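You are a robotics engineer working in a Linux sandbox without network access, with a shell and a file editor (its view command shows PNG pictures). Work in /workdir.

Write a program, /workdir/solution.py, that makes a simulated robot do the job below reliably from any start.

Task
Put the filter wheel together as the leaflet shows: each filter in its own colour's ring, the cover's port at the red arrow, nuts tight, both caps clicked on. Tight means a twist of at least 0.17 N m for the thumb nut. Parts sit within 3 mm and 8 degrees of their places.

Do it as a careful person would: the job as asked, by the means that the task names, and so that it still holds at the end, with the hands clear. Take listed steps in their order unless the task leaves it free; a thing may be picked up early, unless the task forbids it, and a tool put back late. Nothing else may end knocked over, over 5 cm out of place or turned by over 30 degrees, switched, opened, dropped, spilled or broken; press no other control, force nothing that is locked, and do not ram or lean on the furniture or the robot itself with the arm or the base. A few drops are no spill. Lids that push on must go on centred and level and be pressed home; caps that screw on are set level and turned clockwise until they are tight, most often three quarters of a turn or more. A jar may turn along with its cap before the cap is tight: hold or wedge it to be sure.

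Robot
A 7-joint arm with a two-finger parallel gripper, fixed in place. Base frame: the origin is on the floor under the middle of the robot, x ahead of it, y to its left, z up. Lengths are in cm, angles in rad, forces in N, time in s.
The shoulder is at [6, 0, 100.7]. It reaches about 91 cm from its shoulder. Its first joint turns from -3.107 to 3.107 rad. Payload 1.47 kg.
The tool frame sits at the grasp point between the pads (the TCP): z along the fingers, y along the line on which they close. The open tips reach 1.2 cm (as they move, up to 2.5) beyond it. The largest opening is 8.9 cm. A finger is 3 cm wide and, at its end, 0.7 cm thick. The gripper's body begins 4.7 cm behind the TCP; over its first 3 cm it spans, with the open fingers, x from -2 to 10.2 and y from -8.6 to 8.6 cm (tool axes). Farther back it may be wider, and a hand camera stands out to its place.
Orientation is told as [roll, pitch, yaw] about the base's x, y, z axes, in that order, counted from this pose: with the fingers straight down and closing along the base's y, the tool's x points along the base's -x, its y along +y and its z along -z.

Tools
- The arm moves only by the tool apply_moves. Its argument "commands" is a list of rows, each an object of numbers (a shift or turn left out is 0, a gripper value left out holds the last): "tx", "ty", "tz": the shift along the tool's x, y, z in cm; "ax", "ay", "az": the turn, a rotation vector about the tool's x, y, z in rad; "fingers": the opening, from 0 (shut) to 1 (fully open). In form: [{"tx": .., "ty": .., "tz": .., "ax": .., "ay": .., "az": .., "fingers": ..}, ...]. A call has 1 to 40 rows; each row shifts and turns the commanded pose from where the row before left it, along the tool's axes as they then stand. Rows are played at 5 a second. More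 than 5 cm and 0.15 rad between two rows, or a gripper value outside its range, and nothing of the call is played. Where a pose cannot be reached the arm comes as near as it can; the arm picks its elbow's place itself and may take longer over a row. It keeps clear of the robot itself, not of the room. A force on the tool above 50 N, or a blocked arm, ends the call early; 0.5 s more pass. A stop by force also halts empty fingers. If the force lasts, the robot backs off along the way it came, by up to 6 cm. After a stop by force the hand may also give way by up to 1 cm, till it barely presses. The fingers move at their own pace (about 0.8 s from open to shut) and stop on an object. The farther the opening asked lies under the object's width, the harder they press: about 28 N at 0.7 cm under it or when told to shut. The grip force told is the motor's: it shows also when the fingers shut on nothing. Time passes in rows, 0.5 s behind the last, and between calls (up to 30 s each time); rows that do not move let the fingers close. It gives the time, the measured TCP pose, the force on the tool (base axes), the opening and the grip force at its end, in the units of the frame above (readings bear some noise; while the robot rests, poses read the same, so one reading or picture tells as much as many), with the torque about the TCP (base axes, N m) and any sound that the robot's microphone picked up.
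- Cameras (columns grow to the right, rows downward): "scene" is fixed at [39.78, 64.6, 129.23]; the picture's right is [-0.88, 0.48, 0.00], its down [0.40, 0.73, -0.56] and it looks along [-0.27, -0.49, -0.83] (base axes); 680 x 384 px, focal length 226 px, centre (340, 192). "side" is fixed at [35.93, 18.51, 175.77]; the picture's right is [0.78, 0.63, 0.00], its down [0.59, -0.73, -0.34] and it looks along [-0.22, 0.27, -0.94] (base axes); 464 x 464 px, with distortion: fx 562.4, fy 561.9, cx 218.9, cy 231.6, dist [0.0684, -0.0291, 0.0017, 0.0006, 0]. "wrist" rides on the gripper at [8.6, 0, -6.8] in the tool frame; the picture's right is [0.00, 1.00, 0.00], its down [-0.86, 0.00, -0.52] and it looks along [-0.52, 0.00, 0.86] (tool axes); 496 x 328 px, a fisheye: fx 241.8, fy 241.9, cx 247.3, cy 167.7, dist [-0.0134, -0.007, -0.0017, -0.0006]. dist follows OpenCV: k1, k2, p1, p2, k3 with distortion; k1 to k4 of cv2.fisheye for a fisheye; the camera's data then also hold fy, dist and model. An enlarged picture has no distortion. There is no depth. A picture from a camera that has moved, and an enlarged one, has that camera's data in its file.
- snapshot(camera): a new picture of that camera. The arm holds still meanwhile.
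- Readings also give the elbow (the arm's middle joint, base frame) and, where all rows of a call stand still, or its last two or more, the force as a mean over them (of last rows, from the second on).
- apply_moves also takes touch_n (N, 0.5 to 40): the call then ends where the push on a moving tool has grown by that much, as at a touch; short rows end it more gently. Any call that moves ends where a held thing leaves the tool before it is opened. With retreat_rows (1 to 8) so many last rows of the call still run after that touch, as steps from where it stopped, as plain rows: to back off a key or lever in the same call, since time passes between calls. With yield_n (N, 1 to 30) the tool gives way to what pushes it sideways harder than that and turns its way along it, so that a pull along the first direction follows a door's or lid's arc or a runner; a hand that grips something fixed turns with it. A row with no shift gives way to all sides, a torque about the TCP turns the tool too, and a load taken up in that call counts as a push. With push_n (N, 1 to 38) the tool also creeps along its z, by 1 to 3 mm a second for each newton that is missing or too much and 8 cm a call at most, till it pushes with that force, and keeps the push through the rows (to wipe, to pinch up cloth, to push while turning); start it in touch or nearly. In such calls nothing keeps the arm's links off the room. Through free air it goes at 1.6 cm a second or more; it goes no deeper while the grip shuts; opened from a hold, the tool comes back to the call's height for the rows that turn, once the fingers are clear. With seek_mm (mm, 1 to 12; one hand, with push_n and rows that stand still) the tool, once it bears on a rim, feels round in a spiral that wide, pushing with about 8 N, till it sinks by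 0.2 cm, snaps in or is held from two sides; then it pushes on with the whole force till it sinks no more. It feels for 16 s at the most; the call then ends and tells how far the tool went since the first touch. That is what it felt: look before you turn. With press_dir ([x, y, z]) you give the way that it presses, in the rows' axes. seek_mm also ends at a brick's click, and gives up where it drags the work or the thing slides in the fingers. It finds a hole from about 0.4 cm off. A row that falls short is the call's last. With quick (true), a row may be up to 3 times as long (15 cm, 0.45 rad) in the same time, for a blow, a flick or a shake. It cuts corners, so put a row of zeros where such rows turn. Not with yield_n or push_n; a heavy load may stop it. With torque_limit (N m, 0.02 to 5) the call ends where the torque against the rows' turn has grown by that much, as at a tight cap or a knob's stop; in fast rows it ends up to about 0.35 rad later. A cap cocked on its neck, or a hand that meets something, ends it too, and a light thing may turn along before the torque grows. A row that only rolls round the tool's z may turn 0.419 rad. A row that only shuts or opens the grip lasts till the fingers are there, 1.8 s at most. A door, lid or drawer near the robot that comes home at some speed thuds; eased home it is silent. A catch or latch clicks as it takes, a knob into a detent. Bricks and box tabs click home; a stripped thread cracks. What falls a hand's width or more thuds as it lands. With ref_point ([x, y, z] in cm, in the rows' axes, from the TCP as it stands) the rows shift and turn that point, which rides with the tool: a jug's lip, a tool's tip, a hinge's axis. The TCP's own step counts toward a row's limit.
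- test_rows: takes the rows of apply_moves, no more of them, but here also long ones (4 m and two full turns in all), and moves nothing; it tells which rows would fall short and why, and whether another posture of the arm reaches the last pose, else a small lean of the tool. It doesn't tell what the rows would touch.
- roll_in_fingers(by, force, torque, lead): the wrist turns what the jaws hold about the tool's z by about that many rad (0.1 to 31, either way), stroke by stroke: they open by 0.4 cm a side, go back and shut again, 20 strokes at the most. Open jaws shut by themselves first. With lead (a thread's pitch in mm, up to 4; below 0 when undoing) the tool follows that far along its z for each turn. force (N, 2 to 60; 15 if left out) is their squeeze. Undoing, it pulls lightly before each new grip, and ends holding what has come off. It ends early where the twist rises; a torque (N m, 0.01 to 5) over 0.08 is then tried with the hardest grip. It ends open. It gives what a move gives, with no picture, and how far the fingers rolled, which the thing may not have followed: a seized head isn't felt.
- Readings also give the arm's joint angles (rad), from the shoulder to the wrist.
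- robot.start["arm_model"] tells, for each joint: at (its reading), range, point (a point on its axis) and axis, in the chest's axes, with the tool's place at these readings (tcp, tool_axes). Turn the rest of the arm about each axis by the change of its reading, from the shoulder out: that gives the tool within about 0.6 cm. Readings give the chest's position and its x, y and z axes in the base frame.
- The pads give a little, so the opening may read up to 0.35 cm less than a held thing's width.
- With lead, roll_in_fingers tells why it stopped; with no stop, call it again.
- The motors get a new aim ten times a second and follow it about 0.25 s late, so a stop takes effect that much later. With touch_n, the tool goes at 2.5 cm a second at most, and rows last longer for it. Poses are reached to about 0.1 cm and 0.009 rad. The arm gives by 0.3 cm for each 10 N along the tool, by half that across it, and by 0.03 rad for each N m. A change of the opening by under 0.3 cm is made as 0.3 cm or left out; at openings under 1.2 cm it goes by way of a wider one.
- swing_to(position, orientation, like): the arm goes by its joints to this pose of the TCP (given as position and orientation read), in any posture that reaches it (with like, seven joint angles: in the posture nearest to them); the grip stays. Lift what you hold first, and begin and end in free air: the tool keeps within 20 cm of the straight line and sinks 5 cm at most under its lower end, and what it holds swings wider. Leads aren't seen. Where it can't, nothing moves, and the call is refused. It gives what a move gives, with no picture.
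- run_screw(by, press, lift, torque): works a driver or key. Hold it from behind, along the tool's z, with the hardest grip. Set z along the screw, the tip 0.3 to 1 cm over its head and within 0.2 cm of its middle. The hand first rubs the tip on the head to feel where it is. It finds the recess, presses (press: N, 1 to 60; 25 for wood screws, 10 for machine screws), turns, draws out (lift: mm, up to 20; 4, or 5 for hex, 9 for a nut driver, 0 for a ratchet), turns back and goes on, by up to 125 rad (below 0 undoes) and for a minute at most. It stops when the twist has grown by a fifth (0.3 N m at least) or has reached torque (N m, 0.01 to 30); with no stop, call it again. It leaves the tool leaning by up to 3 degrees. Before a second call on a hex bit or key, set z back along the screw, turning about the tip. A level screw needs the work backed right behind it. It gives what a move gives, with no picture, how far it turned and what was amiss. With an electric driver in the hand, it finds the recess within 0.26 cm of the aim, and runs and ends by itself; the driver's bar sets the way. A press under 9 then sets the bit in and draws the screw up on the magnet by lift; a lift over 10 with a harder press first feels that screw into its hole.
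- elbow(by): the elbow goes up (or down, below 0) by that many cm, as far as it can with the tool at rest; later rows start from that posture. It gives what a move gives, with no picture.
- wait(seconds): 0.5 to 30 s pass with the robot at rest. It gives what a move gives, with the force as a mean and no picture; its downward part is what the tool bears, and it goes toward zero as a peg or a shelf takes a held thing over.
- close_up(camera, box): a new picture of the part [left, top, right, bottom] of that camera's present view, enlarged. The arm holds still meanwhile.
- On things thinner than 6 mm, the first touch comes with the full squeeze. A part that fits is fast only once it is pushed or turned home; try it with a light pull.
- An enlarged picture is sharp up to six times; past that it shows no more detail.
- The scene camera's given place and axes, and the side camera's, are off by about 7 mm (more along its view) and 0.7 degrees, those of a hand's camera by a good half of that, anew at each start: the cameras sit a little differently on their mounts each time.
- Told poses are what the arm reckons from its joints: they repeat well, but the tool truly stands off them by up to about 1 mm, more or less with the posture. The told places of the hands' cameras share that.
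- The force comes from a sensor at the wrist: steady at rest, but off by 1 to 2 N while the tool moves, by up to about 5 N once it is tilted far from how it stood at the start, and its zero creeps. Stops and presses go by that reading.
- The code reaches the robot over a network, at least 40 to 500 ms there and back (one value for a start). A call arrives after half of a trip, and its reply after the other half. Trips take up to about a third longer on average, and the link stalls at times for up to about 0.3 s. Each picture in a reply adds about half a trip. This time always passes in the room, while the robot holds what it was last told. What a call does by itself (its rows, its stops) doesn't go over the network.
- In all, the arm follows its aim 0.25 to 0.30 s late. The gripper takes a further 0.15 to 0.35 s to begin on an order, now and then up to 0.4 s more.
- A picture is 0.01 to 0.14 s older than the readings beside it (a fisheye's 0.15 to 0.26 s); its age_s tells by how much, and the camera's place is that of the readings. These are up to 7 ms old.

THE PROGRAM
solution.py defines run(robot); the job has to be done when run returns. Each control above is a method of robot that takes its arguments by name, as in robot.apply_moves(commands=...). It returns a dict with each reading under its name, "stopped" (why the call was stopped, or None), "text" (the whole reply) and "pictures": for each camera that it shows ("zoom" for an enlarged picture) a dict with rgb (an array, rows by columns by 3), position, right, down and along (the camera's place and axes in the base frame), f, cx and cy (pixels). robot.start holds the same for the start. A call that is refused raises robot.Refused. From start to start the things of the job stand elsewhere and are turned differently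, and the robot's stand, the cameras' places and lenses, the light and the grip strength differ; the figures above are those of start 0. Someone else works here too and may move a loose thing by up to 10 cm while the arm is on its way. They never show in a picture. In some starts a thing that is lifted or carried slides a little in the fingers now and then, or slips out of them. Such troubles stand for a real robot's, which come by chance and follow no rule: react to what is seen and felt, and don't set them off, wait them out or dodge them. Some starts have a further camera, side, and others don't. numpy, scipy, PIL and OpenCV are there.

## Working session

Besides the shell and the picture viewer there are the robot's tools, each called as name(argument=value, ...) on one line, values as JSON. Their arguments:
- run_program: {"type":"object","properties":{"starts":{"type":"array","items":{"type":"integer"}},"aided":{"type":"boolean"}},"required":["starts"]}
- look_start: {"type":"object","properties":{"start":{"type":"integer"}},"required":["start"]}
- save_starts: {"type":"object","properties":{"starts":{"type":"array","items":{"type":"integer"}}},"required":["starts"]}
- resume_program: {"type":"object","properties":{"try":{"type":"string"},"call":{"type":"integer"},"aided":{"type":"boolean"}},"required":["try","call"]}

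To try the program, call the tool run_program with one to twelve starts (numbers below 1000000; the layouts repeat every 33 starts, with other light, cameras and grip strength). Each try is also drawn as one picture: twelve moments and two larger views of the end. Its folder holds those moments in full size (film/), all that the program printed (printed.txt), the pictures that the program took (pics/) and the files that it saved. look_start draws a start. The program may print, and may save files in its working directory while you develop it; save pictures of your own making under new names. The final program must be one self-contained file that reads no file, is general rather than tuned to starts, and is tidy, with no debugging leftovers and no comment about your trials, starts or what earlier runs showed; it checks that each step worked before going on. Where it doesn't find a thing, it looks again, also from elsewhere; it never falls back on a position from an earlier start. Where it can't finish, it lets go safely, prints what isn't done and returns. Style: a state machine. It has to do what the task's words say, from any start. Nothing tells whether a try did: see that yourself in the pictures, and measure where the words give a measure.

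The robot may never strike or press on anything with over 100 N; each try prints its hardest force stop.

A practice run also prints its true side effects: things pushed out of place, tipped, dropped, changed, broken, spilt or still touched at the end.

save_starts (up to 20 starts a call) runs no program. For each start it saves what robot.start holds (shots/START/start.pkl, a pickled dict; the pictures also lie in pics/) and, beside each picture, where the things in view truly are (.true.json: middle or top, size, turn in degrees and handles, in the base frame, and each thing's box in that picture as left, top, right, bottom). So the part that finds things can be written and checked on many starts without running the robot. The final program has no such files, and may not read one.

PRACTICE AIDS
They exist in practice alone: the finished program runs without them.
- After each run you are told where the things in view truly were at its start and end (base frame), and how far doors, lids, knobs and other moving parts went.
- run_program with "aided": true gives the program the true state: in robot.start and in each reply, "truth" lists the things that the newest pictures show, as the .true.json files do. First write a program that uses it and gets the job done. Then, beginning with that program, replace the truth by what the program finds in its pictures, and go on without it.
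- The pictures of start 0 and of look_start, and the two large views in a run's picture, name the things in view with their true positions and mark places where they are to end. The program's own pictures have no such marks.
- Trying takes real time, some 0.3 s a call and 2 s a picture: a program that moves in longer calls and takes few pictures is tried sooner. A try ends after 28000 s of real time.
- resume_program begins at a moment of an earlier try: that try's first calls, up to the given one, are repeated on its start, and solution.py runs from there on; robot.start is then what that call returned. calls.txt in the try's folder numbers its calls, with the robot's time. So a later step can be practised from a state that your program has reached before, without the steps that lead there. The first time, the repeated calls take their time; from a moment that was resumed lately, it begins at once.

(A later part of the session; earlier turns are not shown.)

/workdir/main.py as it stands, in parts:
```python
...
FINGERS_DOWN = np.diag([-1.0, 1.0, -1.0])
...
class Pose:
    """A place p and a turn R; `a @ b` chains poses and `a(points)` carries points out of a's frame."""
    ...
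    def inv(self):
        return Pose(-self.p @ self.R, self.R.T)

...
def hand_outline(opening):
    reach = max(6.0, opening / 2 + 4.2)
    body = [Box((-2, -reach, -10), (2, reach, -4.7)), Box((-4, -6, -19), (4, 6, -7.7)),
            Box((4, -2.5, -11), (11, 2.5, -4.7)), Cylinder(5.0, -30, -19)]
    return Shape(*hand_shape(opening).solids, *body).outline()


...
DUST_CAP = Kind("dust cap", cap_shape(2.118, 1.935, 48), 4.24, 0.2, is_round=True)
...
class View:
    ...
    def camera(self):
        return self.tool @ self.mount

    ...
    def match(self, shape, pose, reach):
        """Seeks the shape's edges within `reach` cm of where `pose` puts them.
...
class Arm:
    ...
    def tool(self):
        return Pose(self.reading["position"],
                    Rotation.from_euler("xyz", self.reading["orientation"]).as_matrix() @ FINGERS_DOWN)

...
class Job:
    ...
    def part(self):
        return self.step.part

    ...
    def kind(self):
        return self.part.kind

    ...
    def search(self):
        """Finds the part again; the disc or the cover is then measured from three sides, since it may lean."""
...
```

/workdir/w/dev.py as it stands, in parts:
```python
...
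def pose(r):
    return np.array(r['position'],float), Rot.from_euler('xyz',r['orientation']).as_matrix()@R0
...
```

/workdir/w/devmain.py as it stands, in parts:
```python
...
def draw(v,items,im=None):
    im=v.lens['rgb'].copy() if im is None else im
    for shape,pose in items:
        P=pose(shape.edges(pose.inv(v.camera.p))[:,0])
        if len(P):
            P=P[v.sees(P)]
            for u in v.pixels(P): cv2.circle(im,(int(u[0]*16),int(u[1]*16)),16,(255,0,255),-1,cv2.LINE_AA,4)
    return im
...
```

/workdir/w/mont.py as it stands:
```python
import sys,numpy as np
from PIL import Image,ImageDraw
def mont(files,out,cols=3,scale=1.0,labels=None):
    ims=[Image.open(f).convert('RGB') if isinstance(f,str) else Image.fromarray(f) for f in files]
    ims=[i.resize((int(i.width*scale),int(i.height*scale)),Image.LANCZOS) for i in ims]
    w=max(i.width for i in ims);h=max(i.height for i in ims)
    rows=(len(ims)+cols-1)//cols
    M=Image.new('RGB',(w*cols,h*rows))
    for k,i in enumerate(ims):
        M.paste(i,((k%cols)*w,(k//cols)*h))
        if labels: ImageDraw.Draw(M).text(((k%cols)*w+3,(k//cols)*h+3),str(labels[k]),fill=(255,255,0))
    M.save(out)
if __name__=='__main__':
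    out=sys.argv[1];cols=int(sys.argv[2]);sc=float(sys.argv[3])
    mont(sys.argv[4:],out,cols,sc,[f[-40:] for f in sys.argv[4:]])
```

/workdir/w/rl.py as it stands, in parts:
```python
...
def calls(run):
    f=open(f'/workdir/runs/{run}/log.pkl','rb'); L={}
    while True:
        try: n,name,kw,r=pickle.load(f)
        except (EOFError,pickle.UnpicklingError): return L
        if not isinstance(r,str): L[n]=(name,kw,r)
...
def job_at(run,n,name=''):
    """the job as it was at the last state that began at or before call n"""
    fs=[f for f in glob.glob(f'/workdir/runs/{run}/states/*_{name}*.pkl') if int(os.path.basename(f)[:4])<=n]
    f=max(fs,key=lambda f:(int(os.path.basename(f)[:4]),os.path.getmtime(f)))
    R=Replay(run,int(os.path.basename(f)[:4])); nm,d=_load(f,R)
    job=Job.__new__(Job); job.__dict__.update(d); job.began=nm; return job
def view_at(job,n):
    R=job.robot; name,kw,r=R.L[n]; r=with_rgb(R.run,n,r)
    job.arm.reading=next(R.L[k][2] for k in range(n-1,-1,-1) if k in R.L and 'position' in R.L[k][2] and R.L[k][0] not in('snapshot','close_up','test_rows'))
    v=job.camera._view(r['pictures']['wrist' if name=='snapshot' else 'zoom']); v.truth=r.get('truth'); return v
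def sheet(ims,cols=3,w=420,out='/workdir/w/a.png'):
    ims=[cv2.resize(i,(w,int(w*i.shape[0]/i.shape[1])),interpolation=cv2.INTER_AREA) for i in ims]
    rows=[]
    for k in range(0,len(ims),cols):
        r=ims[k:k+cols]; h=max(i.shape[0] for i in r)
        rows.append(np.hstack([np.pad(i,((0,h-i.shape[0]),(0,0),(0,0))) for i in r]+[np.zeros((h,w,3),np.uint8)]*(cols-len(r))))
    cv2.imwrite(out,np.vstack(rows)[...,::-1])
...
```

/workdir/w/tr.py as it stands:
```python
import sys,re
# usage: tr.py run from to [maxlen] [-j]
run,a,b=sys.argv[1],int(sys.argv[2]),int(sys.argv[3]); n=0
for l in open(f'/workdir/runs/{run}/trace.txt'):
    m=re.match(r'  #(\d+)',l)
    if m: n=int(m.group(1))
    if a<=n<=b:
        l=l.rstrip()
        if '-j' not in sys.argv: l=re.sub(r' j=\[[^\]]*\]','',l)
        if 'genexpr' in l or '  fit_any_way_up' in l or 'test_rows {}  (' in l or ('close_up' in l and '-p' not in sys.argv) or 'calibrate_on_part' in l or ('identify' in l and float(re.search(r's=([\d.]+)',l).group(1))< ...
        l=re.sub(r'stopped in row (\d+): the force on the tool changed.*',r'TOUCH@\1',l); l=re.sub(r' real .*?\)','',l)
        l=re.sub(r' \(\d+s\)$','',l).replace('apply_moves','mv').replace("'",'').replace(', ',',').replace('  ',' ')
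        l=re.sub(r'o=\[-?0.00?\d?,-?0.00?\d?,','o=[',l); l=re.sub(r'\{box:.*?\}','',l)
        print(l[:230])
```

```bash
cd /workdir; cat > w/e8.py <<'E'
exec(open('/workdir/w/rl.py').read())
import re
for run in ('029_start0','029_start1','029_start2','029_start3'):
    L=calls(run); lines=open(f'runs/{run}/trace.txt').read().split('\n')
    n=0
    for l in lines:
        m=re.match(r'  #(\d+)',l)
        if m: n=int(m.group(1))
        if l.startswith('** TRUE held'):
            name,kw,r=L[n-1]; r0=L[n-2][2]
            R=Rotation.from_euler('xyz',r['orientation']).as_matrix()@FINGERS_DOWN; tool=Pose(r['position'],R)
            F=np.array(r['wrist_force'])-np.array(r0['wrist_force']); T=np.array(r['torque'])-np.array(r0['torque'])
            c=np.array(eval(re.search(r'\[.*?\]',l).group(0)))
            lean=np.arctan2(-R[2,0]*-1,-R[2,2])
            H=tool(hand_outline(r['grip_width'])); k=H[:,2].argmin()
            print(run[-1],n-1,l[13:24],'z',c[2],'t',l.split('tilt')[1].split()[0],'lean %.2f'%lean,'tcp z',r['position'][2],'inhand',tool.inv(c),'low %.2f'%H[k,2],tool.inv(H[k]),'F',F,'T',T,'el',r['elbow'][2],(r['stopped'] or '')[:18],len(kw['commands']))
E
python3 w/e8.py | sed 's/  */ /g'
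```

```text
0 67 shaft cap [ z 75.6 t 78 lean 1.26 tcp z 76.69 inhand [-0.39 0.02 2.32] low 74.48 [-1.5 1.7 2.49] F [ 0. -0.7 0.9] T [-0.02 -0.11 -0.06] el 94.21 stopped in row 11: 14
0 95 shaft cap [ z 75.4 t 179 lean 1.25 tcp z 76.63 inhand [-0.63 0.01 2.03] low 74.42 [-1.5 1.7 2.49] F [0.5 0.1 1.3] T [-0.04 -0.09 0.06] el 94.71 stopped in row 12: 15
0 123 shaft cap [ z 76.9 t 103 lean 1.25 tcp z 78.01 inhand [-0.37 0.07 2.4 ] low 75.80 [-1.5 -1.7 2.49] F [-0.1 0.2 -0.7] T [0.03 0.07 0.01] el 93.9 stopped in row 7: 14
0 151 dust cap [2 z 76.8 t 89 lean 1.26 tcp z 76.69 inhand [ 0.86 -0.01 2.28] low 74.52 [-1.5 2.8 2.36] F [0. 0.4 1. ] T [ 0.01 -0.11 0.02] el 94.09 stopped in row 12: 15
0 179 dust cap [2 z 75.4 t 179 lean 1.25 tcp z 76.64 inhand [-0.74 0.01 1.73] low 74.48 [-1.5 -2.8 2.36] F [0.1 0.2 1. ] T [-0.05 -0.09 0.02] el 94.6 stopped in row 13: 17
0 275 dust cap [3 z 76.8 t 91 lean 1.26 tcp z 76.67 inhand [ 0.87 -0.01 2.25] low 74.50 [-1.5 2.82 2.36] F [-0.7 -0.3 1.1] T [-0.06 -0.09 -0.05] el 93.89 stopped in row 11: 15
0 303 dust cap [3 z 76.6 t 91 lean 1.26 tcp z 76.69 inhand [0.78 0.06 2.68] low 74.52 [-1.5 2.82 2.36] F [0.6 0.1 1. ] T [-0.04 -0.09 0.03] el 93.6 stopped in row 12: 16
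0 331 dust cap [3 z 76.7 t 91 lean 1.25 tcp z 76.63 inhand [ 0.89 -0.01 2.47] low 74.46 [-1.5 -2.8 2.36] F [-0.2 0.3 0.2] T [-0.02 -0.05 0.01] el 94.21 stopped in row 12: 15
0 360 dust cap [3 z 76.8 t 91 lean 1.26 tcp z 76.68 inhand [0.87 0.03 2.29] low 74.51 [-1.5 2.78 2.37] F [-0.1 -0.2 0.5] T [-0.02 -0.06 -0.04] el 94.5 stopped in row 11: 15
0 388 dust cap [3 z 75.4 t 2 lean 1.25 tcp z 76.66 inhand [-0.72 0.05 1.85] low 74.47 [-1.5 2.82 2.36] F [-0.3 -0.5 1. ] T [-0.04 -0.08 -0.05] el 94.71 stopped in row 13: 17
1 58 thumb nut [ z 75.7 t 88 lean 1.25 tcp z 76.65 inhand [-0.14 -0.01 2.61] low 74.44 [-1.5 1.9 2.49] F [-0.2 -0.1 0.8] T [-0.06 -0.05 0. ] el 94.8 stopped in row 12: 15
1 101 thumb nut [ z 75.3 t 145 lean 1.26 tcp z 76.72 inhand [-0.83 0.03 2.06] low 74.52 [-1.5 -1.86 2.49] F [-0.1 -0.8 1.4] T [-0.13 -0.07 -0.05] el 95.41 stopped in row 12: 15
1 129 thumb nut [ z 75.7 t 106 lean 1.25 tcp z 76.7 inhand [-0.31 0.06 2.26] low 74.50 [-1.5 1.88 2.49] F [-0.1 -0.3 1.3] T [-0.08 -0.13 -0.03] el 93.61 stopped in row 11: 14
1 157 thumb nut [ z 75.3 t 18 lean 1.25 tcp z 76.66 inhand [-0.74 0.02 2.1 ] low 74.44 [-1.5 -1.9 2.49] F [-0.1 0.4 0.9] T [-0.06 -0.05 0.04] el 94.4 stopped in row 12: 15
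1 185 dust cap [3 z 76.7 t 89 lean 1.26 tcp z 76.71 inhand [ 0.73 -0.02 2.29] low 74.55 [-1.5 -2.82 2.36] F [ 0. -0.5 0.6] T [-0.02 -0.02 -0.01] el 94.2 stopped in row 11: 15
1 215 dust cap [4 z 75.0 t 169 lean -0.30 tcp z 76.95 inhand [0.64 0.03 1.84] low 74.24 [1.5 2.78 2.37] F [-0.3 -0.5 0.5] T [0.01 0. 0. ] el 119.4 stopped in row 12: 14
1 243 dust cap [3 z 78.1 t 91 lean 1.25 tcp z 78.05 inhand [0.86 0.01 2.43] low 75.88 [-1.5 -2.78 2.37] F [0. 0.3 1.7] T [-0.12 -0.16 0.03] el 94.6 stopped in row 7: 15
1 288 dust cap [3 z 78.2 t 70 lean 1.25 tcp z 78.04 inhand [ 0.8 -0. 1.89] low 75.86 [-1.5 -2.8 2.36] F [-0.1 0. 1.7] T [-0.09 -0.13 0. ] el 95.9 stopped in row 8: 16
1 333 dust cap [3 z 78.0 t 91 lean 1.25 tcp z 78.03 inhand [0.78 0.06 2.45] low 75.86 [-1.5 2.79 2.36] F [ 0.1 0.2 -0.1] T [0. 0. 0.04] el 94.32 stopped in row 7: 15
1 395 dust cap [3 z 78.1 t 91 lean 1.25 tcp z 78.0 inhand [0.88 0.04 2.31] low 75.82 [-1.5 -2.78 2.37] F [-0.4 -0.5 2.3] T [-0.12 -0.22 -0.04] el 94.22 stopped in row 7: 15
1 424 dust cap [3 z 76.6 t 1 lean 1.25 tcp z 78.0 inhand [-0.86 0.01 1.83] low 75.82 [-1.5 -2.8 2.36] F [-0.3 0. 0.7] T [-0.05 -0.05 0. ] el 94.91 stopped in row 9: 17
2 67 camera filt z 77.0 t 86 lean 1.25 tcp z 77.6 inhand [0.17 0.05 2.45] low 75.40 [-1.5 -2.09 2.47] F [-0.8 0.1 0.7] T [-0.06 -0.11 -0.07] el 96.19 stopped in row 9: 15
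2 95 camera filt z 76.1 t 178 lean 1.26 tcp z 77.37 inhand [-0.68 0.02 2. ] low 75.17 [-1.5 -2.1 2.47] F [0.3 0.1 0.3] T [-0.05 -0.04 0.04] el 96.18 stopped in row 9: 15
2 123 camera filt z 75.6 t 87 lean 1.26 tcp z 76.19 inhand [0.15 0.06 2.4 ] low 74.00 [-1.5 -2.08 2.47] F [ 0. -0.5 1.4] T [-0.05 0. 0.04] el 103.68 stopped in row 14: 15
2 151 camera filt z 75.0 t 179 lean 1.26 tcp z 76.21 inhand [-0.62 0.03 2.03] low 74.02 [-1.5 2.06 2.48] F [0.2 0.4 0.5] T [0.01 0.04 0.04] el 118.2 stopped in row 13: 15
2 180 dust cap [2 z 76.8 t 90 lean 1.26 tcp z 76.76 inhand [ 0.84 -0.01 2.46] low 74.60 [-1.5 2.83 2.36] F [-0.2 -0.3 0.5] T [ 0. -0.05 -0.03] el 106.51 stopped in row 11: 15
2 235 dust cap [2 z 75.7 t 144 lean -0.30 tcp z 77.45 inhand [-0.87 0.01 2.11] low 74.74 [ 1.5 -2.77 2.37] F [ 0.1 -0.4 0.6] T [0.02 0.02 0. ] el 114.69 stopped in row 13: 15
2 264 dust cap [4 z 77.3 t 91 lean 1.26 tcp z 77.23 inhand [ 0.88 -0.02 2.48] low 75.07 [-1.5 -2.81 2.36] F [ 0.1 -0.1 -0.2] T [0.02 0.04 0. ] el 107.5 stopped in row 10: 15
2 293 dust cap [3 z 76.8 t 90 lean 1.26 tcp z 76.78 inhand [ 0.79 -0.02 2.39] low 74.62 [-1.5 2.83 2.36] F [-0.4 -0.2 0.6] T [ 0.02 -0.05 -0.04] el 108.6 stopped in row 11: 15
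2 322 dust cap [4 z 76.9 t 90 lean 1.26 tcp z 76.83 inhand [ 0.84 -0.03 2.4 ] low 74.68 [-1.5 -2.81 2.36] F [-0.4 -0.4 -0.1] T [ 0.02 0.02 -0.08] el 108.6 stopped in row 11: 15
2 351 dust cap [4 z 76.8 t 91 lean 1.26 tcp z 76.72 inhand [0.86 0. 2.38] low 74.56 [-1.5 2.83 2.36] F [-0.3 0.1 0.6] T [-0.05 -0.03 -0.01] el 108.21 stopped in row 11: 15
2 380 dust cap [4 z 77.1 t 90 lean 1.26 tcp z 77.12 inhand [ 0.74 -0.01 2.4 ] low 74.97 [-1.5 2.81 2.36] F [ 0. -0.1 -0.2] T [0.03 0.03 0. ] el 107.98 stopped in row 9: 14
2 410 dust cap [4 z 76.9 t 90 lean 1.26 tcp z 76.8 inhand [0.86 0.05 2.37] low 74.65 [-1.5 -2.81 2.36] F [ 0. -0.2 0.3] T [-0.03 -0.01 -0.02] el 107.3 stopped in row 11: 15
2 439 dust cap [4 z 75.4 t 1 lean 1.26 tcp z 76.75 inhand [-0.75 -0.01 2.04] low 74.58 [-1.5 -2.82 2.36] F [-0.8 -0.1 0.8] T [-0.04 -0.08 -0.07] el 107.99 stopped in row 13: 17
3 56 shaft cap [ z 75.7 t 78 lean 1.26 tcp z 76.72 inhand [-0.34 0.05 2.28] low 74.52 [-1.5 1.7 2.49] F [ 0. 0.2 -0.2] T [0.02 0.05 0.03] el 93.69 stopped in row 10: 14
3 84 shaft cap [ z 75.2 t 176 lean 1.26 tcp z 76.68 inhand [-0.83 -0. 2.22] low 74.47 [-1.5 1.69 2.5 ] F [0.5 0.1 0.2] T [0. 0. 0.04] el 94.51 stopped in row 11: 15
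3 112 shaft cap [ z 75.6 t 102 lean 1.26 tcp z 76.74 inhand [-0.43 0.04 2.4 ] low 74.55 [-1.5 1.7 2.49] F [ 0. -0.3 1.3] T [-0.03 -0.14 -0.04] el 94.39 stopped in row 10: 14
3 140 shaft cap [ z 75.3 t 39 lean -0.30 tcp z 76.83 inhand [-0.9 -0.07 1.88] low 74.00 [ 1.5 -1.69 2.5 ] F [-0.3 -0.2 0.6] T [-0.04 -0.04 0.02] el 128.19 stopped in row 11: 13
3 188 thumb nut [ z 75.9 t 89 lean 1.26 tcp z 76.79 inhand [-0.12 -0.06 2.53] low 74.59 [-1.5 1.9 2.49] F [ 0.2 -0.1 0.3] T [-0.01 -0.03 -0.01] el 114.89 stopped in row 11: 15
3 217 thumb nut [ z 75.9 t 106 lean 1.26 tcp z 76.81 inhand [-0.27 -0.02 2.16] low 74.62 [-1.5 1.9 2.49] F [ 0.3 0.1 -0.4] T [0.02 0.04 0.01] el 116.0 stopped in row 10: 14
3 246 thumb nut [ z 75.3 t 3 lean 1.26 tcp z 76.73 inhand [-0.79 0.01 2.22] low 74.53 [-1.5 -1.86 2.49] F [-1. 0.1 2. ] T [-0.11 -0.09 -0.1 ] el 116.21 stopped in row 11: 15
```

```bash
cd /workdir; for r in 0 1 3; do echo "--- $r"; grep -B4 'TROUBLE the part is not where' runs/029_start$r/trace.txt | grep -E 'confirm|close_up' | cut -c1-130; done; grep -h -E 'any_way\[3\]' runs/029_start[0-3]/trace.txt | sed 's/from \[[^]]*\]//; s/mid=\[[^]]*\]//' | awk '{print $2,$3,$(NF-2),$NF}' | sort | tr '\n' ';'; cat >> w/e8.py <<'E'
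            if lean>1.2 and r['position'][2]<76.85 and r['position'][2]>76.5: D.append((F[2],T@R[:,1]))
D=np.array(D); print(len(D),np.polyfit(D[:,0],D[:,1],1),1/np.polyfit(D[:,1],D[:,0],1)[0],D.mean(0))
E
sed -i 's/^import re/import re; D=[]/' w/e8.py; python3 w/e8.py | tail -1
```

```text
--- 0
  #199 close_up {'box': [207, 54, 277, 124]}  (2s)
      confirm DUST_CAP s=0.38 n=135 p=[28.57 54.49 76.45] yaw=179.8 tilt=3.115
      confirm DUST_CAP s=0.42 n=134 p=[28.48 54.47 75.86] yaw=179.2 tilt=3.004
  #216 close_up {'box': [206, 54, 276, 124]}  (2s)
      confirm DUST_CAP s=0.53 n=135 p=[28.67 54.33 76.58] yaw=-168.3 tilt=3.115
      confirm DUST_CAP s=0.53 n=135 p=[28.67 54.33 76.58] yaw=-168.3 tilt=3.115
  #233 close_up {'box': [207, 54, 277, 124]}  (1s)
      confirm DUST_CAP s=0.47 n=135 p=[28.71 54.43 76.65] yaw=-1.2 tilt=3.126
      confirm DUST_CAP s=0.53 n=135 p=[28.53 54.45 76.65] yaw=-3.6 tilt=3.109
  #250 close_up {'box': [207, 54, 277, 124]}  (1s)
      confirm DUST_CAP s=0.43 n=135 p=[28.47 54.41 76.39] yaw=-178.0 tilt=3.103
      confirm DUST_CAP s=0.46 n=136 p=[28.58 54.43 76.67] yaw=-179.8 tilt=3.069
--- 1
  #263 close_up {'box': [211, 54, 281, 124]}  (2s)
      confirm DUST_CAP s=0.40 n=136 p=[36.62 50.37 77.29] yaw=-172.3 tilt=2.782
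      confirm DUST_CAP s=0.52 n=136 p=[36.89 50.2  76.84] yaw=-170.3 tilt=2.749
  #308 close_up {'box': [210, 52, 280, 122]}  (2s)
      confirm DUST_CAP s=0.54 n=134 p=[34.46 48.14 76.66] yaw=-173.5 tilt=3.132
      confirm DUST_CAP s=0.54 n=134 p=[34.46 48.14 76.66] yaw=-173.5 tilt=3.132
  #353 close_up {'box': [211, 50, 281, 120]}  (2s)
      confirm DUST_CAP s=0.47 n=135 p=[34.99 48.5  76.76] yaw=173.7 tilt=3.103
      confirm DUST_CAP s=0.47 n=135 p=[34.99 48.5  76.76] yaw=173.7 tilt=3.103
  #370 close_up {'box': [210, 51, 280, 121]}  (1s)
      confirm DUST_CAP s=0.44 n=127 p=[35.24 48.42 76.28] yaw=-176.6 tilt=3.084
      confirm DUST_CAP s=0.50 n=126 p=[35.23 48.57 76.34] yaw=-176.6 tilt=3.123
--- 3
  #162 close_up {'box': [217, 178, 287, 248]}  (2s)
      confirm NUT s=0.22 n=134 p=[41.39 42.25 74.35] yaw=0.0 tilt=0.026
      confirm NUT s=0.25 n=134 p=[41.76 42.45 74.47] yaw=-0.0 tilt=0.052
dust cap s=0.10 tilt=1.57;dust cap s=0.14 tilt=1.58;dust cap s=0.14 tilt=1.61;dust cap s=0.15 tilt=1.57;dust cap s=0.17 tilt=1.57;dust cap s=0.18 tilt=1.57;dust cap s=0.18 tilt=1.58;dust cap s=0.18 tilt=1.61;dust cap s=0.20 tilt=1.49;dust cap s=0.20 tilt=1.57;dust cap s=0.20 tilt=1.61;dust cap s=0.20 tilt=3.09;dust cap s=0.21 tilt=3.10;dust cap s=0.22 tilt=1.58;dust cap s=0.22 tilt=3.11;dust cap s=0.23 tilt=1.55;dust cap s=0.24 tilt=1.56;dust cap s=0.24 tilt=1.58;dust cap s=0.25 tilt=2.73;dust cap s=0.25 tilt=3.08;dust cap s=0.26 tilt=1.63;dust cap s=0.28 tilt=2.35;dust cap s=0.29 tilt=1.61;dust cap s=0.29 tilt=2.33;dust cap s=0.30 tilt=1.57;dust cap s=0.30 tilt=1.64;dust cap s=0.30 tilt=1.68;dust cap s=0.31 tilt=1.72;dust cap s=0.34 tilt=0.04;dust cap s=0.40 tilt=0.82;dust cap s=0.42 tilt=2.31;dust cap s=0.76 tilt=2.63;dust cap s=0.82 tilt=1.57;dust cap s=0.83 tilt=1.57;dust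 cap s=0.85 tilt=0.00;dust cap s=0.85 tilt=1.57;dust cap s=0.86 tilt=0.00;dust cap s=0.86 tilt=0.02;dust cap s=0.86 tilt=0.02;dust cap s=0.86 tilt=1.57;dust cap s=0.87 tilt=0.00;dust cap s=0.87 tilt=0.01;dust cap s=0.88 tilt=0.00;dust cap s=0.88 tilt=0.00;dust cap s=0.88 tilt=0.01;dust cap s=0.88 tilt=0.01;dust cap s=0.88 tilt=0.01;dust cap s=0.88 tilt=1.57;dust cap s=0.89 tilt=0.00;dust cap s=0.89 tilt=0.01;dust cap s=0.89 tilt=2.78;dust cap s=0.90 tilt=0.00;dust cap s=0.90 tilt=2.78;dust cap s=0.91 tilt=0.01;dust cap s=0.92 tilt=3.14;dust cap s=0.93 tilt=3.14;dust cap s=0.94 tilt=3.14;dust cap s=0.94 tilt=3.14;dust cap s=0.94 tilt=3.14;dust cap s=0.95 tilt=3.14;dust cap s=0.95 tilt=3.14;dust cap s=0.95 tilt=3.14;dust cap s=0.95 tilt=3.14;dust cap s=0.95 tilt=3.14;dust cap s=0.95 tilt=3.14;dust cap s=0.95 tilt=3.14;dust cap s=0.96 tilt=0.00;dust cap s=0.96 tilt=0.01;dust cap s=0.96 tilt=3.14;dust cap s=0.96 tilt=3.14;dust cap s=0.96 tilt=3.14;dust cap s=0.96 tilt=3.14;dust cap s=0.97 tilt=3.14;dust cap s=0.97 tilt=3.14;dust cap s=0.97 tilt=3.14;dust cap s=0.97 tilt=3.14;filter s=0.89 s=0.89 tilt=1.57;filter s=0.96 s=0.96 tilt=0.01;filter s=0.96 s=0.96 tilt=1.57;filter s=0.98 s=0.98 tilt=0.01;shaft cap s=0.93 tilt=1.57;shaft cap s=0.93 tilt=1.57;shaft cap s=0.96 tilt=3.14;shaft cap s=0.97 tilt=3.14;shaft cap s=0.99 tilt=0.00;shaft cap s=0.99 tilt=1.57;shaft cap s=1.00 tilt=0.00;thumb nut s=0.26 tilt=1.61;thumb nut s=0.84 tilt=3.14;thumb nut s=0.85 tilt=1.57;thumb nut s=0.85 tilt=1.57;thumb nut s=0.89 tilt=3.14;thumb nut s=0.91 tilt=1.57;thumb nut s=0.93 tilt=0.00;thumb nut s=0.93 tilt=0.01;thumb nut s=0.94 tilt=0.01;26 [-0.09  0.  ] -0.10815814133419058 [ 0.73 -0.06]
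```

```bash
cd /workdir; python3 w/tr.py 029_start0 360 400 | cut -c1-200 | tail -32; ls runs/029_start1/film | head -20
```

```text
   any_way[1] dust cap from [37.65 45.84 74.98] s=0.91 n=138 mid=[37.45 45.78 76.09] tilt=1.56
 #370 mv[20] t=1140.5 p=[37.5,45.84,88.39] o=[0.075] F=[-0.06,0.73,0.16] w=6.28/0.0 
 #373 mv[19] t=1145.3 p=[37.5,45.79,88.38] o=[-1.92] F=[-0.14,0.83,0.16] w=6.28/0.1 
 #376 mv[19] t=1149.9 p=[37.47,45.84,88.41] o=[2.363] F=[-0.27,0.75,0.12] w=6.28/0.1 
   any_way[3] dust cap from [37.45 45.78 76.09] s=0.86 n=319 mid=[37.51 45.75 76.19] tilt=1.57
== APPROACH @377 [dust cap]
** GYM dust cap tilt 1.57 invert 0
 #379 mv[30] t=1178.8 p=[36.45,46.51,88.42] o=[-0.007,-0.307,-0.623] F=[-0.12,0.36,0.13] w=5.48/0.0 
   confirm DUST_CAP s=0.92 n=85 p=[37.95 45.45 76.17] yaw=54.3 tilt=1.570
== GRASP @380 [dust cap]
 #381 mv[25] {touch_n: 5.0} t=1184.6 p=[36.46,46.44,78.31] o=[-0.007,-0.307,-0.623] F=[-0.17,0.47,0.09] w=5.48/0.1 
   confirm DUST_CAP s=0.88 n=78 p=[37.93 45.45 76.21] yaw=54.4 tilt=1.572
 #383 mv[8] {touch_n: 5.0} t=1187.5 p=[36.4,46.48,77.67] o=[-0.007,-0.307,-0.623] F=[-0.16,0.5,0.24] w=5.48/0.0 
 #384 mv[2] t=1189.2 p=[36.4,46.48,77.67] o=[-0.007,-0.307,-0.623] F=[-0.17,0.51,0.28] w=4.24/24.4 
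 #385 mv[4] {touch_n: 7.0} t=1190.6 p=[36.38,46.46,78.7] o=[-0.007,-0.307,-0.623] F=[-0.2,0.6,0.1] w=4.24/25.0 
== TURN_OVER @385 [dust cap] hold=[-1.32 0.  1.95] [ 0.31 -1.24 -0.43]
 #387 mv[13] t=1195.2 p=[40.72,42.33,79.77] o=[-0.007,1.253,-0.669] F=[0.1,1.5,0.7] w=4.24/24.4 
 #388 mv[17] {touch_n: 4.0} t=1198.4 p=[40.68,42.33,76.66] o=[-0.024,1.251,-0.683] F=[-0.2,1.0,1.7] w=4.24/24.3 [TOUCH@13
 #389 snapshot {} 
** TRUE held dust cap [39.5,43.3,75.4] tilt 2 [74.7,76.1]
 #390 mv[2] t=1200.2 p=[40.68,42.34,76.66] o=[-0.025,1.251,-0.685] F=[0.16,1.44,1.06] w=6.24/0.0 
 #391 snapshot {} 
** TRUE free dust cap [39.6,43.2,75.0] tilt 0 [74.4,75.6]
== RECOVER @391 [dust cap]
 #392 mv[9] t=1202.7 p=[40.66,42.44,88.42] o=[-0.025,1.251,-0.685] F=[0.03,1.44,0.76] w=6.24/0.2 
 #393 mv[4] t=1204.2 p=[40.65,42.44,88.41] o=[-0.002,1.262,-0.662] F=[0.11,1.58,0.65] w=6.24/0.0 
== APPROACH @393 [dust cap]
== SEARCH @393 [dust cap]
 #395 mv[24] t=1209.8 p=[39.58,43.26,100.07] o=[-2.068] F=[0.01,0.72,0.14] w=6.24/0.1 
 #396 snapshot {} 
   any_way[1] dust cap from [38.5 42.06 74.98] s=0.78 n=59 mid=[39.46 42.91 74.6 ] tilt=0.09
 #399 mv[20] t=1225.8 p=[39.43,42.97,88.39] o=[0.037] F=[0.18,0.83,0.21] w=6.24/0.0 
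00_0s.png
01_42s.png
02_69s.png
03_109s.png
04_146s.png
05_278s.png
06_378s.png
07_571s.png
08_738s.png
09_1056s.png
10_1255s.png
11_1427s.png
```

```bash
cd /workdir; cat > w/e9.py <<'E'
exec(open('/workdir/w/rl.py').read())
ims=[]
for run,n in (('029_start0',199),('029_start0',216),('029_start0',267),('029_start1',308),('029_start1',353),('029_start3',162)):
    job=job_at(run,n,'approach'); L=job.robot.L
    while L[n][0]!='close_up': n+=1
    v=view_at(job,n); part=job.part
    t=[t for t in v.truth if ('dust' if part.kind is DUST_CAP else 'nut') in t['name']]
    print(run,n,part.pose.p,part.pose(part.kind.middle),part.pose.tilt,[x['centre'] for x in t],v.faintest,v.camera.p,L[n-1][2]['orientation'] if 'orientation' in L[n-1][2] else '')
    ims.append(draw(v,[(part.kind.shape,part.pose)]))
sheet(ims,3,330)
E
python3 w/e9.py
```

```text
029_start0 199 [27.85 54.32 75.27] [27.85 54.32 74.72] 3.137671627762562 [[27.8, 54.3, 74.6]] 2.0003762 [37.26 57.01 91.63] [0.002, -0.299, -2.828]
029_start0 216 [27.84 54.31 75.27] [27.84 54.31 74.72] 3.1389640522722946 [[27.8, 54.3, 74.6]] 1.9856367 [37.61 54.86 91.59] [0.007, -0.297, -3.053]
029_start0 267 [27.85 54.3  75.27] [27.85 54.3  74.72] 3.140453194806206 [[27.8, 54.3, 74.6]] 1.9982312 [37.53 55.64 91.6 ] [0.003, -0.297, -2.977]
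029_start1 308 [35.12 47.67 75.35] [35.12 47.67 74.8 ] 3.1391189817163188 [[35.2, 47.6, 74.6]] 2.5156026 [27.21 53.57 92.32] [-0.002, -0.306, -0.637]
029_start1 353 [35.68 48.02 75.34] [35.68 48.02 74.79] 3.1381953022651166 [[35.7, 48.0, 74.6]] 2.5127842 [27.75 53.72 92.4 ] [0.0, -0.307, -0.628]
029_start3 162 [41.88 41.48 74.05] [41.88 41.48 74.95] 0.0 [[33.7, 38.2, 74.7], [37.0, 43.6, 74.7]] 1.2 [33.84 49.12 81.5 ] [-0.002, -0.295, -0.771]
```

View /workdir/w/a.png

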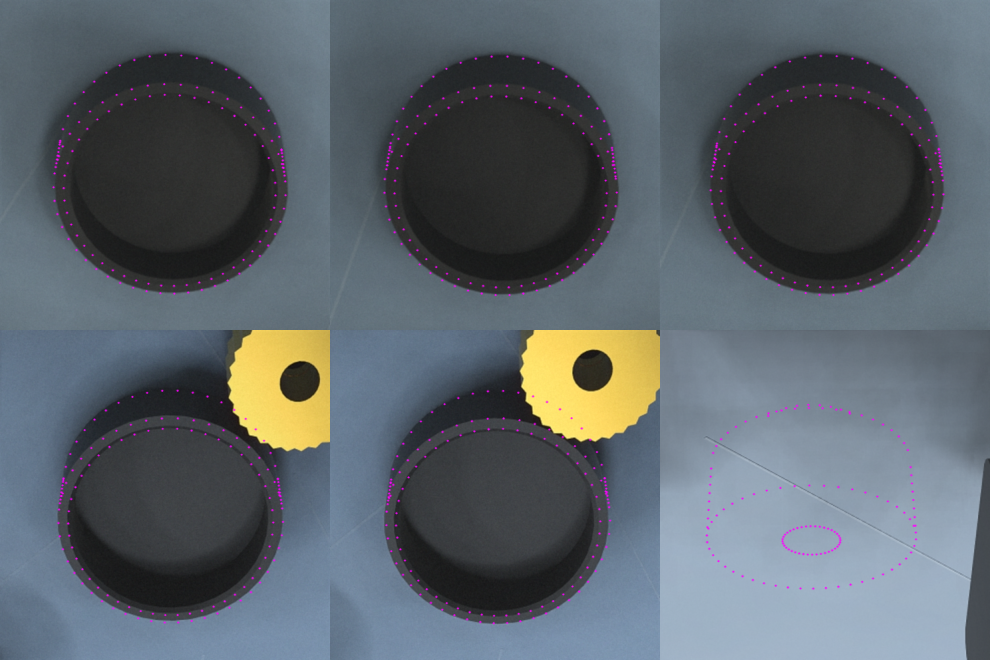

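```bash
cd /workdir; cat w/slips.py | head -40; grep -l 'slipped out' runs/02[0-7]_*/printed.txt runs/01[5-9]_*/printed.txt | while read f; do echo "$(dirname $f | cut -d/ -f2): $(grep -h 'slipped' $f | cut -d: -f1 | tr '\n' ',') | $(tail -1 $f | cut -c1-60)"; done; ls runs | grep -cE '^0(2[0-7]|1[5-9])_'
```

```text
import sys,re,glob,numpy as np
for f in sorted(glob.glob('/workdir/runs/02*/trace.txt')):
    p0=None; st=''
    for l in open(f):
        m=re.match(r'== (\w+) @\d+ \[(.*?)\]',l)
        if m: st=m.group(1)+' '+m.group(2)
        m=re.search(r'#(\d+) .* t=([\d.]+) p=\[([^\]]*)\].* w=([\d.]+)/([\d.]+)',l)
        if not m: continue
        p=np.array(eval(m.group(3))); t=float(m.group(2))
        if st.startswith('GRASP') and 'apply_moves[2] ' in l and float(m.group(5))>5: p0,t0=p,t
        if 'left the tool' in l and p0 is not None:
            print(f.split('/')[3],m.group(1),st,'dxy %.1f dz %.1f dt %.1f'%(np.linalg.norm((p-p0)[:2]),(p-p0)[2],t-t0))
021_start31: filter 6, | The filter wheel is put together.
021_start36: disc onto the shaft, | The filter wheel is put together.
021_start40: thumb nut 1, | Not done: thumb nut 1, thumb nut 2, dust cap
021_start46: filter 6, | The filter wheel is put together.
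021_start54: dust cap, | The filter wheel is put together.
021_start62: shaft cap,filter 2,cover,dust cap, | The filter wheel is put together.
021_start8: cover, | The filter wheel is put together.
022_start77: disc onto the shaft, | The filter wheel is put together.
022_start81: cover, | The filter wheel is put together.
025_start122: thumb nut 2, | The filter wheel is put together.
025_start124: disc onto the shaft, | The filter wheel is put together.
025_start126: cover, | The filter wheel is put together.
025_start88: filter 2, | The filter wheel is put together.
026_start134: filter 6,thumb nut 1, | The filter wheel is put together.
026_start137: thumb nut 1, | The filter wheel is put together.
026_start138: filter 6, | The filter wheel is put together.
026_start139: thumb nut 2, | The filter wheel is put together.
026_start144: thumb nut 2, | The filter wheel is put together.
027_start173: filter 6,thumb nut 1, | The filter wheel is put together.
027_start178: filter 5,dust cap,dust cap, | Not done: dust cap
027_start179: cover, | The filter wheel is put together.
018_start1: filter 4,thumb nut, | The filter wheel is put together.
018_start28: thumb nut, | Not done: thumb nut, thumb nut, dust cap
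019_start0: thumb nut 2, | The filter wheel is put together.
019_start31: cover,thumb nut 2, | Not done: thumb nut 2, dust cap
79
```

```bash
cd /workdir; python3 w/tr.py 029_start10 95 140 | cut -c1-190 | head -50; python3 w/tr.py 029_start9 60 130 | grep -vE '#' | cut -c1-150 | head -40
```

```text
   measure_hold DISC s=0.92 n=433 p=[12.43 51.58 83.74] yaw=144.5 tilt=0.002
   measure_seat BASE s=0.91 n=161 p=[12.36 51.6 74.06] yaw=85.5 tilt=0.000
 #96 mv[7] {touch_n: 5.0} t=183.8 p=[12.39,51.58,85.79] o=[-0.415] F=[-0.24,-0.12,-2.02] w=2.28/23.2 
   measure_hold DISC s=0.92 n=433 p=[12.38 51.57 82.47] yaw=145.5 tilt=0.003
   measure_seat BASE s=0.93 n=157 p=[12.36 51.58 74.06] yaw=85.5 tilt=0.000
 #98 mv[6] {touch_n: 5.0} t=185.8 p=[12.32,51.54,84.92] o=[-0.415] F=[-0.11,-0.12,-2.03] w=2.28/23.3 
 #99 mv[4] {touch_n: 5.0} t=187.2 p=[12.36,51.64,84.96] o=[-0.415] F=[-0.12,-0.29,-2.03] w=2.28/23.5 
 #100 mv[4] {touch_n: 5.0} t=188.6 p=[12.37,51.64,84.97] o=[-0.415] F=[-0.14,-0.29,-2.03] w=2.28/23.9 
 #101 mv[4] {touch_n: 5.0} t=189.9 p=[12.39,51.48,84.94] o=[-0.415] F=[-0.04,-0.21,-1.98] w=2.28/23.6 
== INSERT @101 [disc onto the shaft] hold=[0.  0.  3.32] [ 0.  -0.  -2.95]
 #102 mv[24] {touch_n: 8.0} t=195.7 p=[12.4,51.56,81.78] o=[-0.415] F=[-0.4,0.0,-2.1] w=2.28/23.5 [TOUCH@24
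 #103 mv[2] t=197.1 p=[12.41,51.56,81.79] o=[-0.415] F=[-0.25,-0.16,-0.37] w=3.05/0.1 
== CHECK @103 [disc onto the shaft]
 #104 mv[7] t=199.1 p=[12.36,51.54,84.9] o=[-0.415] F=[-0.1,-0.13,-0.03] w=3.05/0.1 
   find_on_seat DISC s=0.96 n=478 p=[12.4 51.59 78.49] yaw=145.3 tilt=0.001
== FINISH_STEP @105 [disc onto the shaft]
== APPROACH @105 [cover]
 #107 mv[24] t=206.2 p=[-10.1,49.47,88.32] o=[-3.098] F=[-0.4,-0.19,-0.16] w=4.75/0.0 
   confirm COVER s=0.94 n=296 p=[-10.28 53.93 74.07] yaw=2.3 tilt=0.000
== GRASP @108 [cover]
 #109 mv[18] {touch_n: 5.0} t=210.5 p=[-10.06,49.49,81.74] o=[-3.098] F=[-0.17,-0.12,-0.16] w=4.75/0.1 
   confirm COVER s=0.93 n=272 p=[-10.29 53.95 74.05] yaw=2.3 tilt=0.000
 #111 mv[8] {touch_n: 5.0} t=213.7 p=[-10.09,49.44,81.02] o=[-3.098] F=[-0.27,-0.33,-0.02] w=4.75/0.1 
 #112 mv[2] t=215.3 p=[-10.09,49.44,81.03] o=[-3.098] F=[-0.34,-0.33,0.2] w=3.53/25.0 
 #113 mv[4] {touch_n: 7.0} t=216.7 p=[-10.13,49.46,82.05] o=[-3.098] F=[0.1,-0.4,-1.5] w=3.53/25.1 
== CARRY @113 [cover] hold=[ 0.01 -4.5  6.98] [-0.  0.  -3.14]
 #114 mv[22] t=222.2 p=[16.87,51.22,91.08] o=[-1.649] F=[-0.07,-0.21,-1.29] w=3.53/25.4 
== ALIGN @114 [cover] hold=[ 0.01 -4.5  6.98] [-0.  0.  -3.14]
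   measure_hold COVER s=0.96 n=230 p=[12.41 51.56 84.09] yaw=85.4 tilt=0.005
   measure_seat DISC s=0.40 n=13 p=[12.53 51.52 78.46] yaw=145.4 tilt=0.000
 #116 mv[10] {touch_n: 5.0} t=225.0 p=[16.85,51.21,88.33] o=[-1.649] F=[0.03,-0.4,-1.11] w=3.53/25.5 
   measure_hold COVER s=0.97 n=229 p=[12.39 51.55 81.33] yaw=85.4 tilt=0.005
   measure_seat DISC s=0.00 n=0 p=[12.4 51.59 78.46] yaw=145.3 tilt=0.000
 #118 mv[6] {touch_n: 5.0} t=226.9 p=[16.84,51.2,87.41] o=[-1.649] F=[-0.12,-0.29,-1.25] w=3.53/25.8 
== INSERT @118 [cover] hold=[ 0.01 -4.51 6.98] [-0.  0.  -3.14]
 #119 mv[19] {touch_n: 8.0} t=231.4 p=[16.84,51.26,85.06] o=[-1.648] F=[0.1,-1.9,3.4] w=3.53/25.2 
 #120 mv[2] t=233.2 p=[16.84,51.26,85.06] o=[-1.648] F=[-0.09,-0.42,0.03] w=4.27/0.1 
== CHECK @120 [cover]
 #121 mv[7] t=235.2 p=[16.84,51.2,88.14] o=[-1.648] F=[-0.17,-0.38,-0.25] w=4.27/0.0 
   find_on_seat COVER s=0.93 n=278 p=[12.37 51.61 78.08] yaw=85.5 tilt=0.000
== FINISH_STEP @122 [cover]
== APPROACH @122 [thumb nut 1]
 #124 mv[11] t=238.8 p=[27.05,53.69,89.29] o=[-0.698] F=[-0.11,-0.31,-0.2] w=3.55/0.1 
   confirm NUT s=0.95 n=122 p=[27.04 53.63 73.96] yaw=-0.0 tilt=0.000
== GRASP @125 [thumb nut 1]
 #126 mv[28] {touch_n: 5.0} t=245.2 p=[27.04,53.62,77.53] o=[-0.698] F=[-0.38,-0.26,-0.01] w=3.55/0.0 
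   confirm NUT s=0.99 n=124 p=[27.05 53.65 74.05] yaw=-0.0 tilt=0.000
 #128 mv[8] {touch_n: 5.0} t=248.2 p=[27.06,53.63,76.79] o=[-0.698] F=[-0.25,-0.29,-0.17] w=3.55/0.0 
 #129 mv[2] t=249.8 p=[27.06,53.63,76.79] o=[-0.698] F=[-0.24,-0.34,-0.22] w=2.33/24.3 
 #130 mv[4] {touch_n: 7.0} t=251.2 p=[27.04,53.63,77.77] o=[-0.698] F=[-0.1,-0.3,-0.6] w=2.33/24.7 
== CARRY @62 [disc onto the shaft] hold=[-0.03 0.  3.29] [-0.  -0.01 -0. ]
== ALIGN @63 [disc onto the shaft] hold=[-0.03 0.  3.29] [-0.  -0.01 -0. ]
   measure_hold DISC s=0.88 n=410 p=[ 8.13 58.08 83.62] yaw=-24.6 tilt=0.004
   measure_seat BASE s=0.87 n=141 p=[ 8.06 58.14 73.93] yaw=-84.3 tilt=0.000
   measure_hold DISC s=0.89 n=411 p=[ 8.09 58.03 82.36] yaw=-24.6 tilt=0.004
   measure_seat BASE s=0.86 n=119 p=[ 8.05 58.15 73.94] yaw=-84.3 tilt=0.000
== INSERT @70 [disc onto the shaft] hold=[-0.06 -0.01 3.28] [-0. -0. -0.]
== CHECK @72 [disc onto the shaft]
   find_on_seat DISC s=0.92 n=456 p=[ 8.05 58.19 78.34] yaw=-24.6 tilt=0.001
== FINISH_STEP @74 [disc onto the shaft]
== APPROACH @74 [shaft cap]
   confirm SHAFT_CAP s=1.00 n=83 p=[28.65 52.23 74. ] yaw=0.0 tilt=0.000
== GRASP @77 [shaft cap]
   confirm SHAFT_CAP s=0.04 n=84 p=[28.91 52.35 74.17] yaw=0.0 tilt=0.000
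   confirm SHAFT_CAP s=0.07 n=58 p=[28.18 53.49 73.57] yaw=0.0 tilt=0.000
!! TROUBLE the part is not where it was
== RECOVER @79 [shaft cap]
== APPROACH @80 [shaft cap]
== SEARCH @80 [shaft cap]
   any_way[1] shaft cap from [20.18 51.82 74.52] s=0.99 n=84 mid=[20.14 51.68 74.49] tilt=0.01
   any_way[3] shaft cap from [20.14 51.68 74.49] s=0.98 n=249 mid=[20.14 51.7 74.54] tilt=0.00
== APPROACH @93 [shaft cap]
   confirm SHAFT_CAP s=1.00 n=83 p=[20.13 51.69 73.98] yaw=0.0 tilt=0.000
== GRASP @96 [shaft cap]
   confirm SHAFT_CAP s=0.99 n=85 p=[20.12 51.68 73.99] yaw=-0.0 tilt=0.000
== CARRY @101 [shaft cap] hold=[0.04 0.  2.56] [-0.01 -0.  -2.62]
** DROP shaft cap frac 0.85 row 12/14
!! TROUBLE the part has slipped out of the fingers
== RECOVER @103 [shaft cap]
== APPROACH @105 [shaft cap]
== REVIEW @105 [shaft cap]
   confirm BASE s=0.80 n=282 p=[ 8.04 58.15 73.94] yaw=-84.4 tilt=0.000
   confirm BASE s=0.80 n=282 p=[ 8.04 58.15 73.94] yaw=-84.4 tilt=0.000
== APPROACH @108 [shaft cap]
== SEARCH @108 [shaft cap]
   any_way[1] shaft cap from [ 9.67 57.59 79.89] s=0.46 n=94 mid=[ 9.91 58.35 80.13] tilt=1.59
   any_way[1] shaft cap from [ 7.7 54.8 79.89] s=0.43 n=126 mid=[ 7.5 54.48 80.15] tilt=1.59
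   any_way[1] shaft cap from [ 4.57 59.4 79.89] s=0.30 n=123 mid=[ 4.27 58.71 80.13] tilt=2.42
   any_way[1] shaft cap from [ 5.07 55.78 79.89] s=0.44 n=86 mid=[ 5.58 55.28 80.23] tilt=1.55
   any_way[1] shaft cap from [12.47 59.07 79.89] s=0.90 n=123 mid=[12.65 59.1 79.97] tilt=2.39
```

```bash
cd /workdir; python3 w/slips.py | cut -c1-110; python3 w/tr.py 029_start9 115 420 | grep -E 'any_way\[3|TROUBLE|confirm SH' | cut -c1-130 | head -20; python3 w/tr.py 029_start10 131 160 | grep -E 'any_way|TROUBLE|confirm|TOUCH' | cut -c1-170 | head
```

```text
021_start31 228 CARRY filter 6 dxy 17.2 dz 4.8 dt 6.3
021_start36 174 CARRY disc onto the shaft dxy 6.4 dz 2.0 dt 3.9
021_start40 254 RECOVER thumb nut 1 dxy 24.0 dz 13.0 dt 39.7
021_start46 195 CARRY filter 6 dxy 20.2 dz 3.2 dt 5.5
021_start62 82 CARRY shaft cap dxy 1.7 dz 9.8 dt 4.1
021_start62 150 CARRY filter 2 dxy 7.9 dz 4.7 dt 4.6
021_start62 259 CARRY cover dxy 6.8 dz 2.0 dt 4.6
021_start62 383 BRING_NEARER dust cap dxy 8.6 dz 1.9 dt 4.3
021_start8 252 CARRY cover dxy 8.8 dz 1.8 dt 5.2
022_start77 81 CARRY disc onto the shaft dxy 9.0 dz 7.0 dt 6.0
022_start81 217 CARRY cover dxy 5.5 dz 4.8 dt 4.1
022_start90 351 RECOVER thumb nut 2 dxy 31.9 dz 9.4 dt 263.8
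025_start122 337 CARRY thumb nut 2 dxy 8.1 dz 4.3 dt 3.8
025_start126 221 CARRY cover dxy 6.8 dz 4.2 dt 4.5
025_start88 168 CARRY filter 2 dxy 4.3 dz 3.3 dt 3.3
026_start134 226 CARRY filter 6 dxy 29.7 dz 5.8 dt 7.1
026_start134 293 CARRY thumb nut 1 dxy 8.3 dz 2.9 dt 4.4
026_start137 242 CARRY thumb nut 1 dxy 8.1 dz 5.1 dt 4.4
026_start138 197 CARRY filter 6 dxy 8.3 dz 2.0 dt 3.8
026_start139 269 CARRY thumb nut 2 dxy 12.9 dz 10.3 dt 5.0
026_start144 288 CARRY thumb nut 2 dxy 7.4 dz 4.0 dt 3.7
028_start0 64 CARRY disc onto the shaft dxy 5.7 dz 5.6 dt 3.4
028_start186 68 CARRY disc onto the shaft dxy 11.5 dz 7.5 dt 4.5
029_start186 67 CARRY disc onto the shaft dxy 4.2 dz 6.5 dt 3.5
029_start6 167 CARRY disc onto the shaft dxy 3.2 dz 4.5 dt 3.4
029_start8 156 BRING_NEARER cover dxy 9.9 dz 1.8 dt 4.8
   any_way[3] shaft cap from [12.65 59.1 79.97] s=0.53 n=271 mid=[12.46 58.6 79.35] tilt=2.98
   any_way[3] shaft cap from [ 3.33 59.33 80.18] s=0.49 n=180 mid=[ 3.37 58.49 79.34] tilt=0.01
   any_way[3] shaft cap from [12.7 58.81 79.88] s=0.44 n=363 mid=[12.69 59.22 79.85] tilt=2.34
   any_way[3] shaft cap from [10.05 57.78 79.86] s=0.31 n=323 mid=[10.54 57.76 80.11] tilt=1.57
   any_way[3] shaft cap from [ 4.75 57.85 80.25] s=0.27 n=295 mid=[ 4.9 58.21 80.15] tilt=1.57
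   any_way[3] shaft cap from [ 7.08 54.64 79.98] s=0.30 n=293 mid=[ 7.5 54.08 80.21] tilt=1.58
   any_way[3] shaft cap from [ 7.11 54.29 79.68] s=0.34 n=259 mid=[ 6.55 54.32 79.85] tilt=1.55
   any_way[3] shaft cap from [ 4.24 58.25 79.96] s=0.30 n=367 mid=[ 4.32 57.67 79.98] tilt=2.29
   any_way[3] shaft cap from [12.78 58.72 79.96] s=0.53 n=179 mid=[12.07 58.27 79.29] tilt=0.02
   any_way[3] shaft cap from [71.44 44.85 75.03] s=0.54 n=212 mid=[71.47 45.06 74.93] tilt=0.80
   any_way[3] shaft cap from [ 7.56 53.22 79.48] s=0.32 n=294 mid=[ 7.  53.28 79.81] tilt=1.60
   any_way[3] shaft cap from [13.1 58.27 80.39] s=0.36 n=295 mid=[13.4 58.73 80.27] tilt=1.60
!! TROUBLE the arm cannot get over that place
   any_way[3] shaft cap from [ 7.65 54.26 80.02] s=0.32 n=315 mid=[ 7.22 54.24 80.07] tilt=1.52
   any_way[3] shaft cap from [ 4.4 58.36 79.79] s=0.31 n=252 mid=[ 3.73 58.31 79.88] tilt=0.75
   any_way[3] shaft cap from [10.06 57.8 79.89] s=0.27 n=338 mid=[ 9.98 57.74 79.98] tilt=2.30
   any_way[3] shaft cap from [ 7.46 54.45 79.5 ] s=0.28 n=350 mid=[ 6.93 54.42 80.09] tilt=2.38
   any_way[3] shaft cap from [ 7.19 54.32 79.67] s=0.30 n=366 mid=[ 7.  54.39 80.13] tilt=2.33
!! TROUBLE the part has slipped out of the fingers
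   confirm BASE s=0.86 n=106 p=[12.44 51.59 73.95] yaw=85.7 tilt=0.000
   any_way[1] thumb nut from [16.14 59.78 78.67] s=0.98 n=128 mid=[16.29 59.77 78.32] tilt=3.13
   any_way[3] thumb nut from [16.29 59.77 78.32] s=0.90 n=393 mid=[16.22 59.9 78.61] tilt=3.14
   confirm NUT s=0.84 n=154 p=[16.27 59.89 79.53] yaw=-1.5 tilt=3.139
   confirm NUT s=0.84 n=154 p=[16.27 59.89 79.53] yaw=-1.5 tilt=3.139
 #154 mv[20] {touch_n: 5.0} t=329.6 p=[16.42,60.16,84.83] o=[-0.003,-0.044,-2.239] F=[-0.1,0.4,1.0] w=3.72/0.1 [TOUCH@12
!! TROUBLE the arm did not get there: TOUCH@12
   confirm NUT s=0.81 n=153 p=[16.25 59.88 79.51] yaw=-1.5 tilt=3.140
   confirm NUT s=0.81 n=153 p=[16.25 59.88 79.51] yaw=-1.5 tilt=3.140
```

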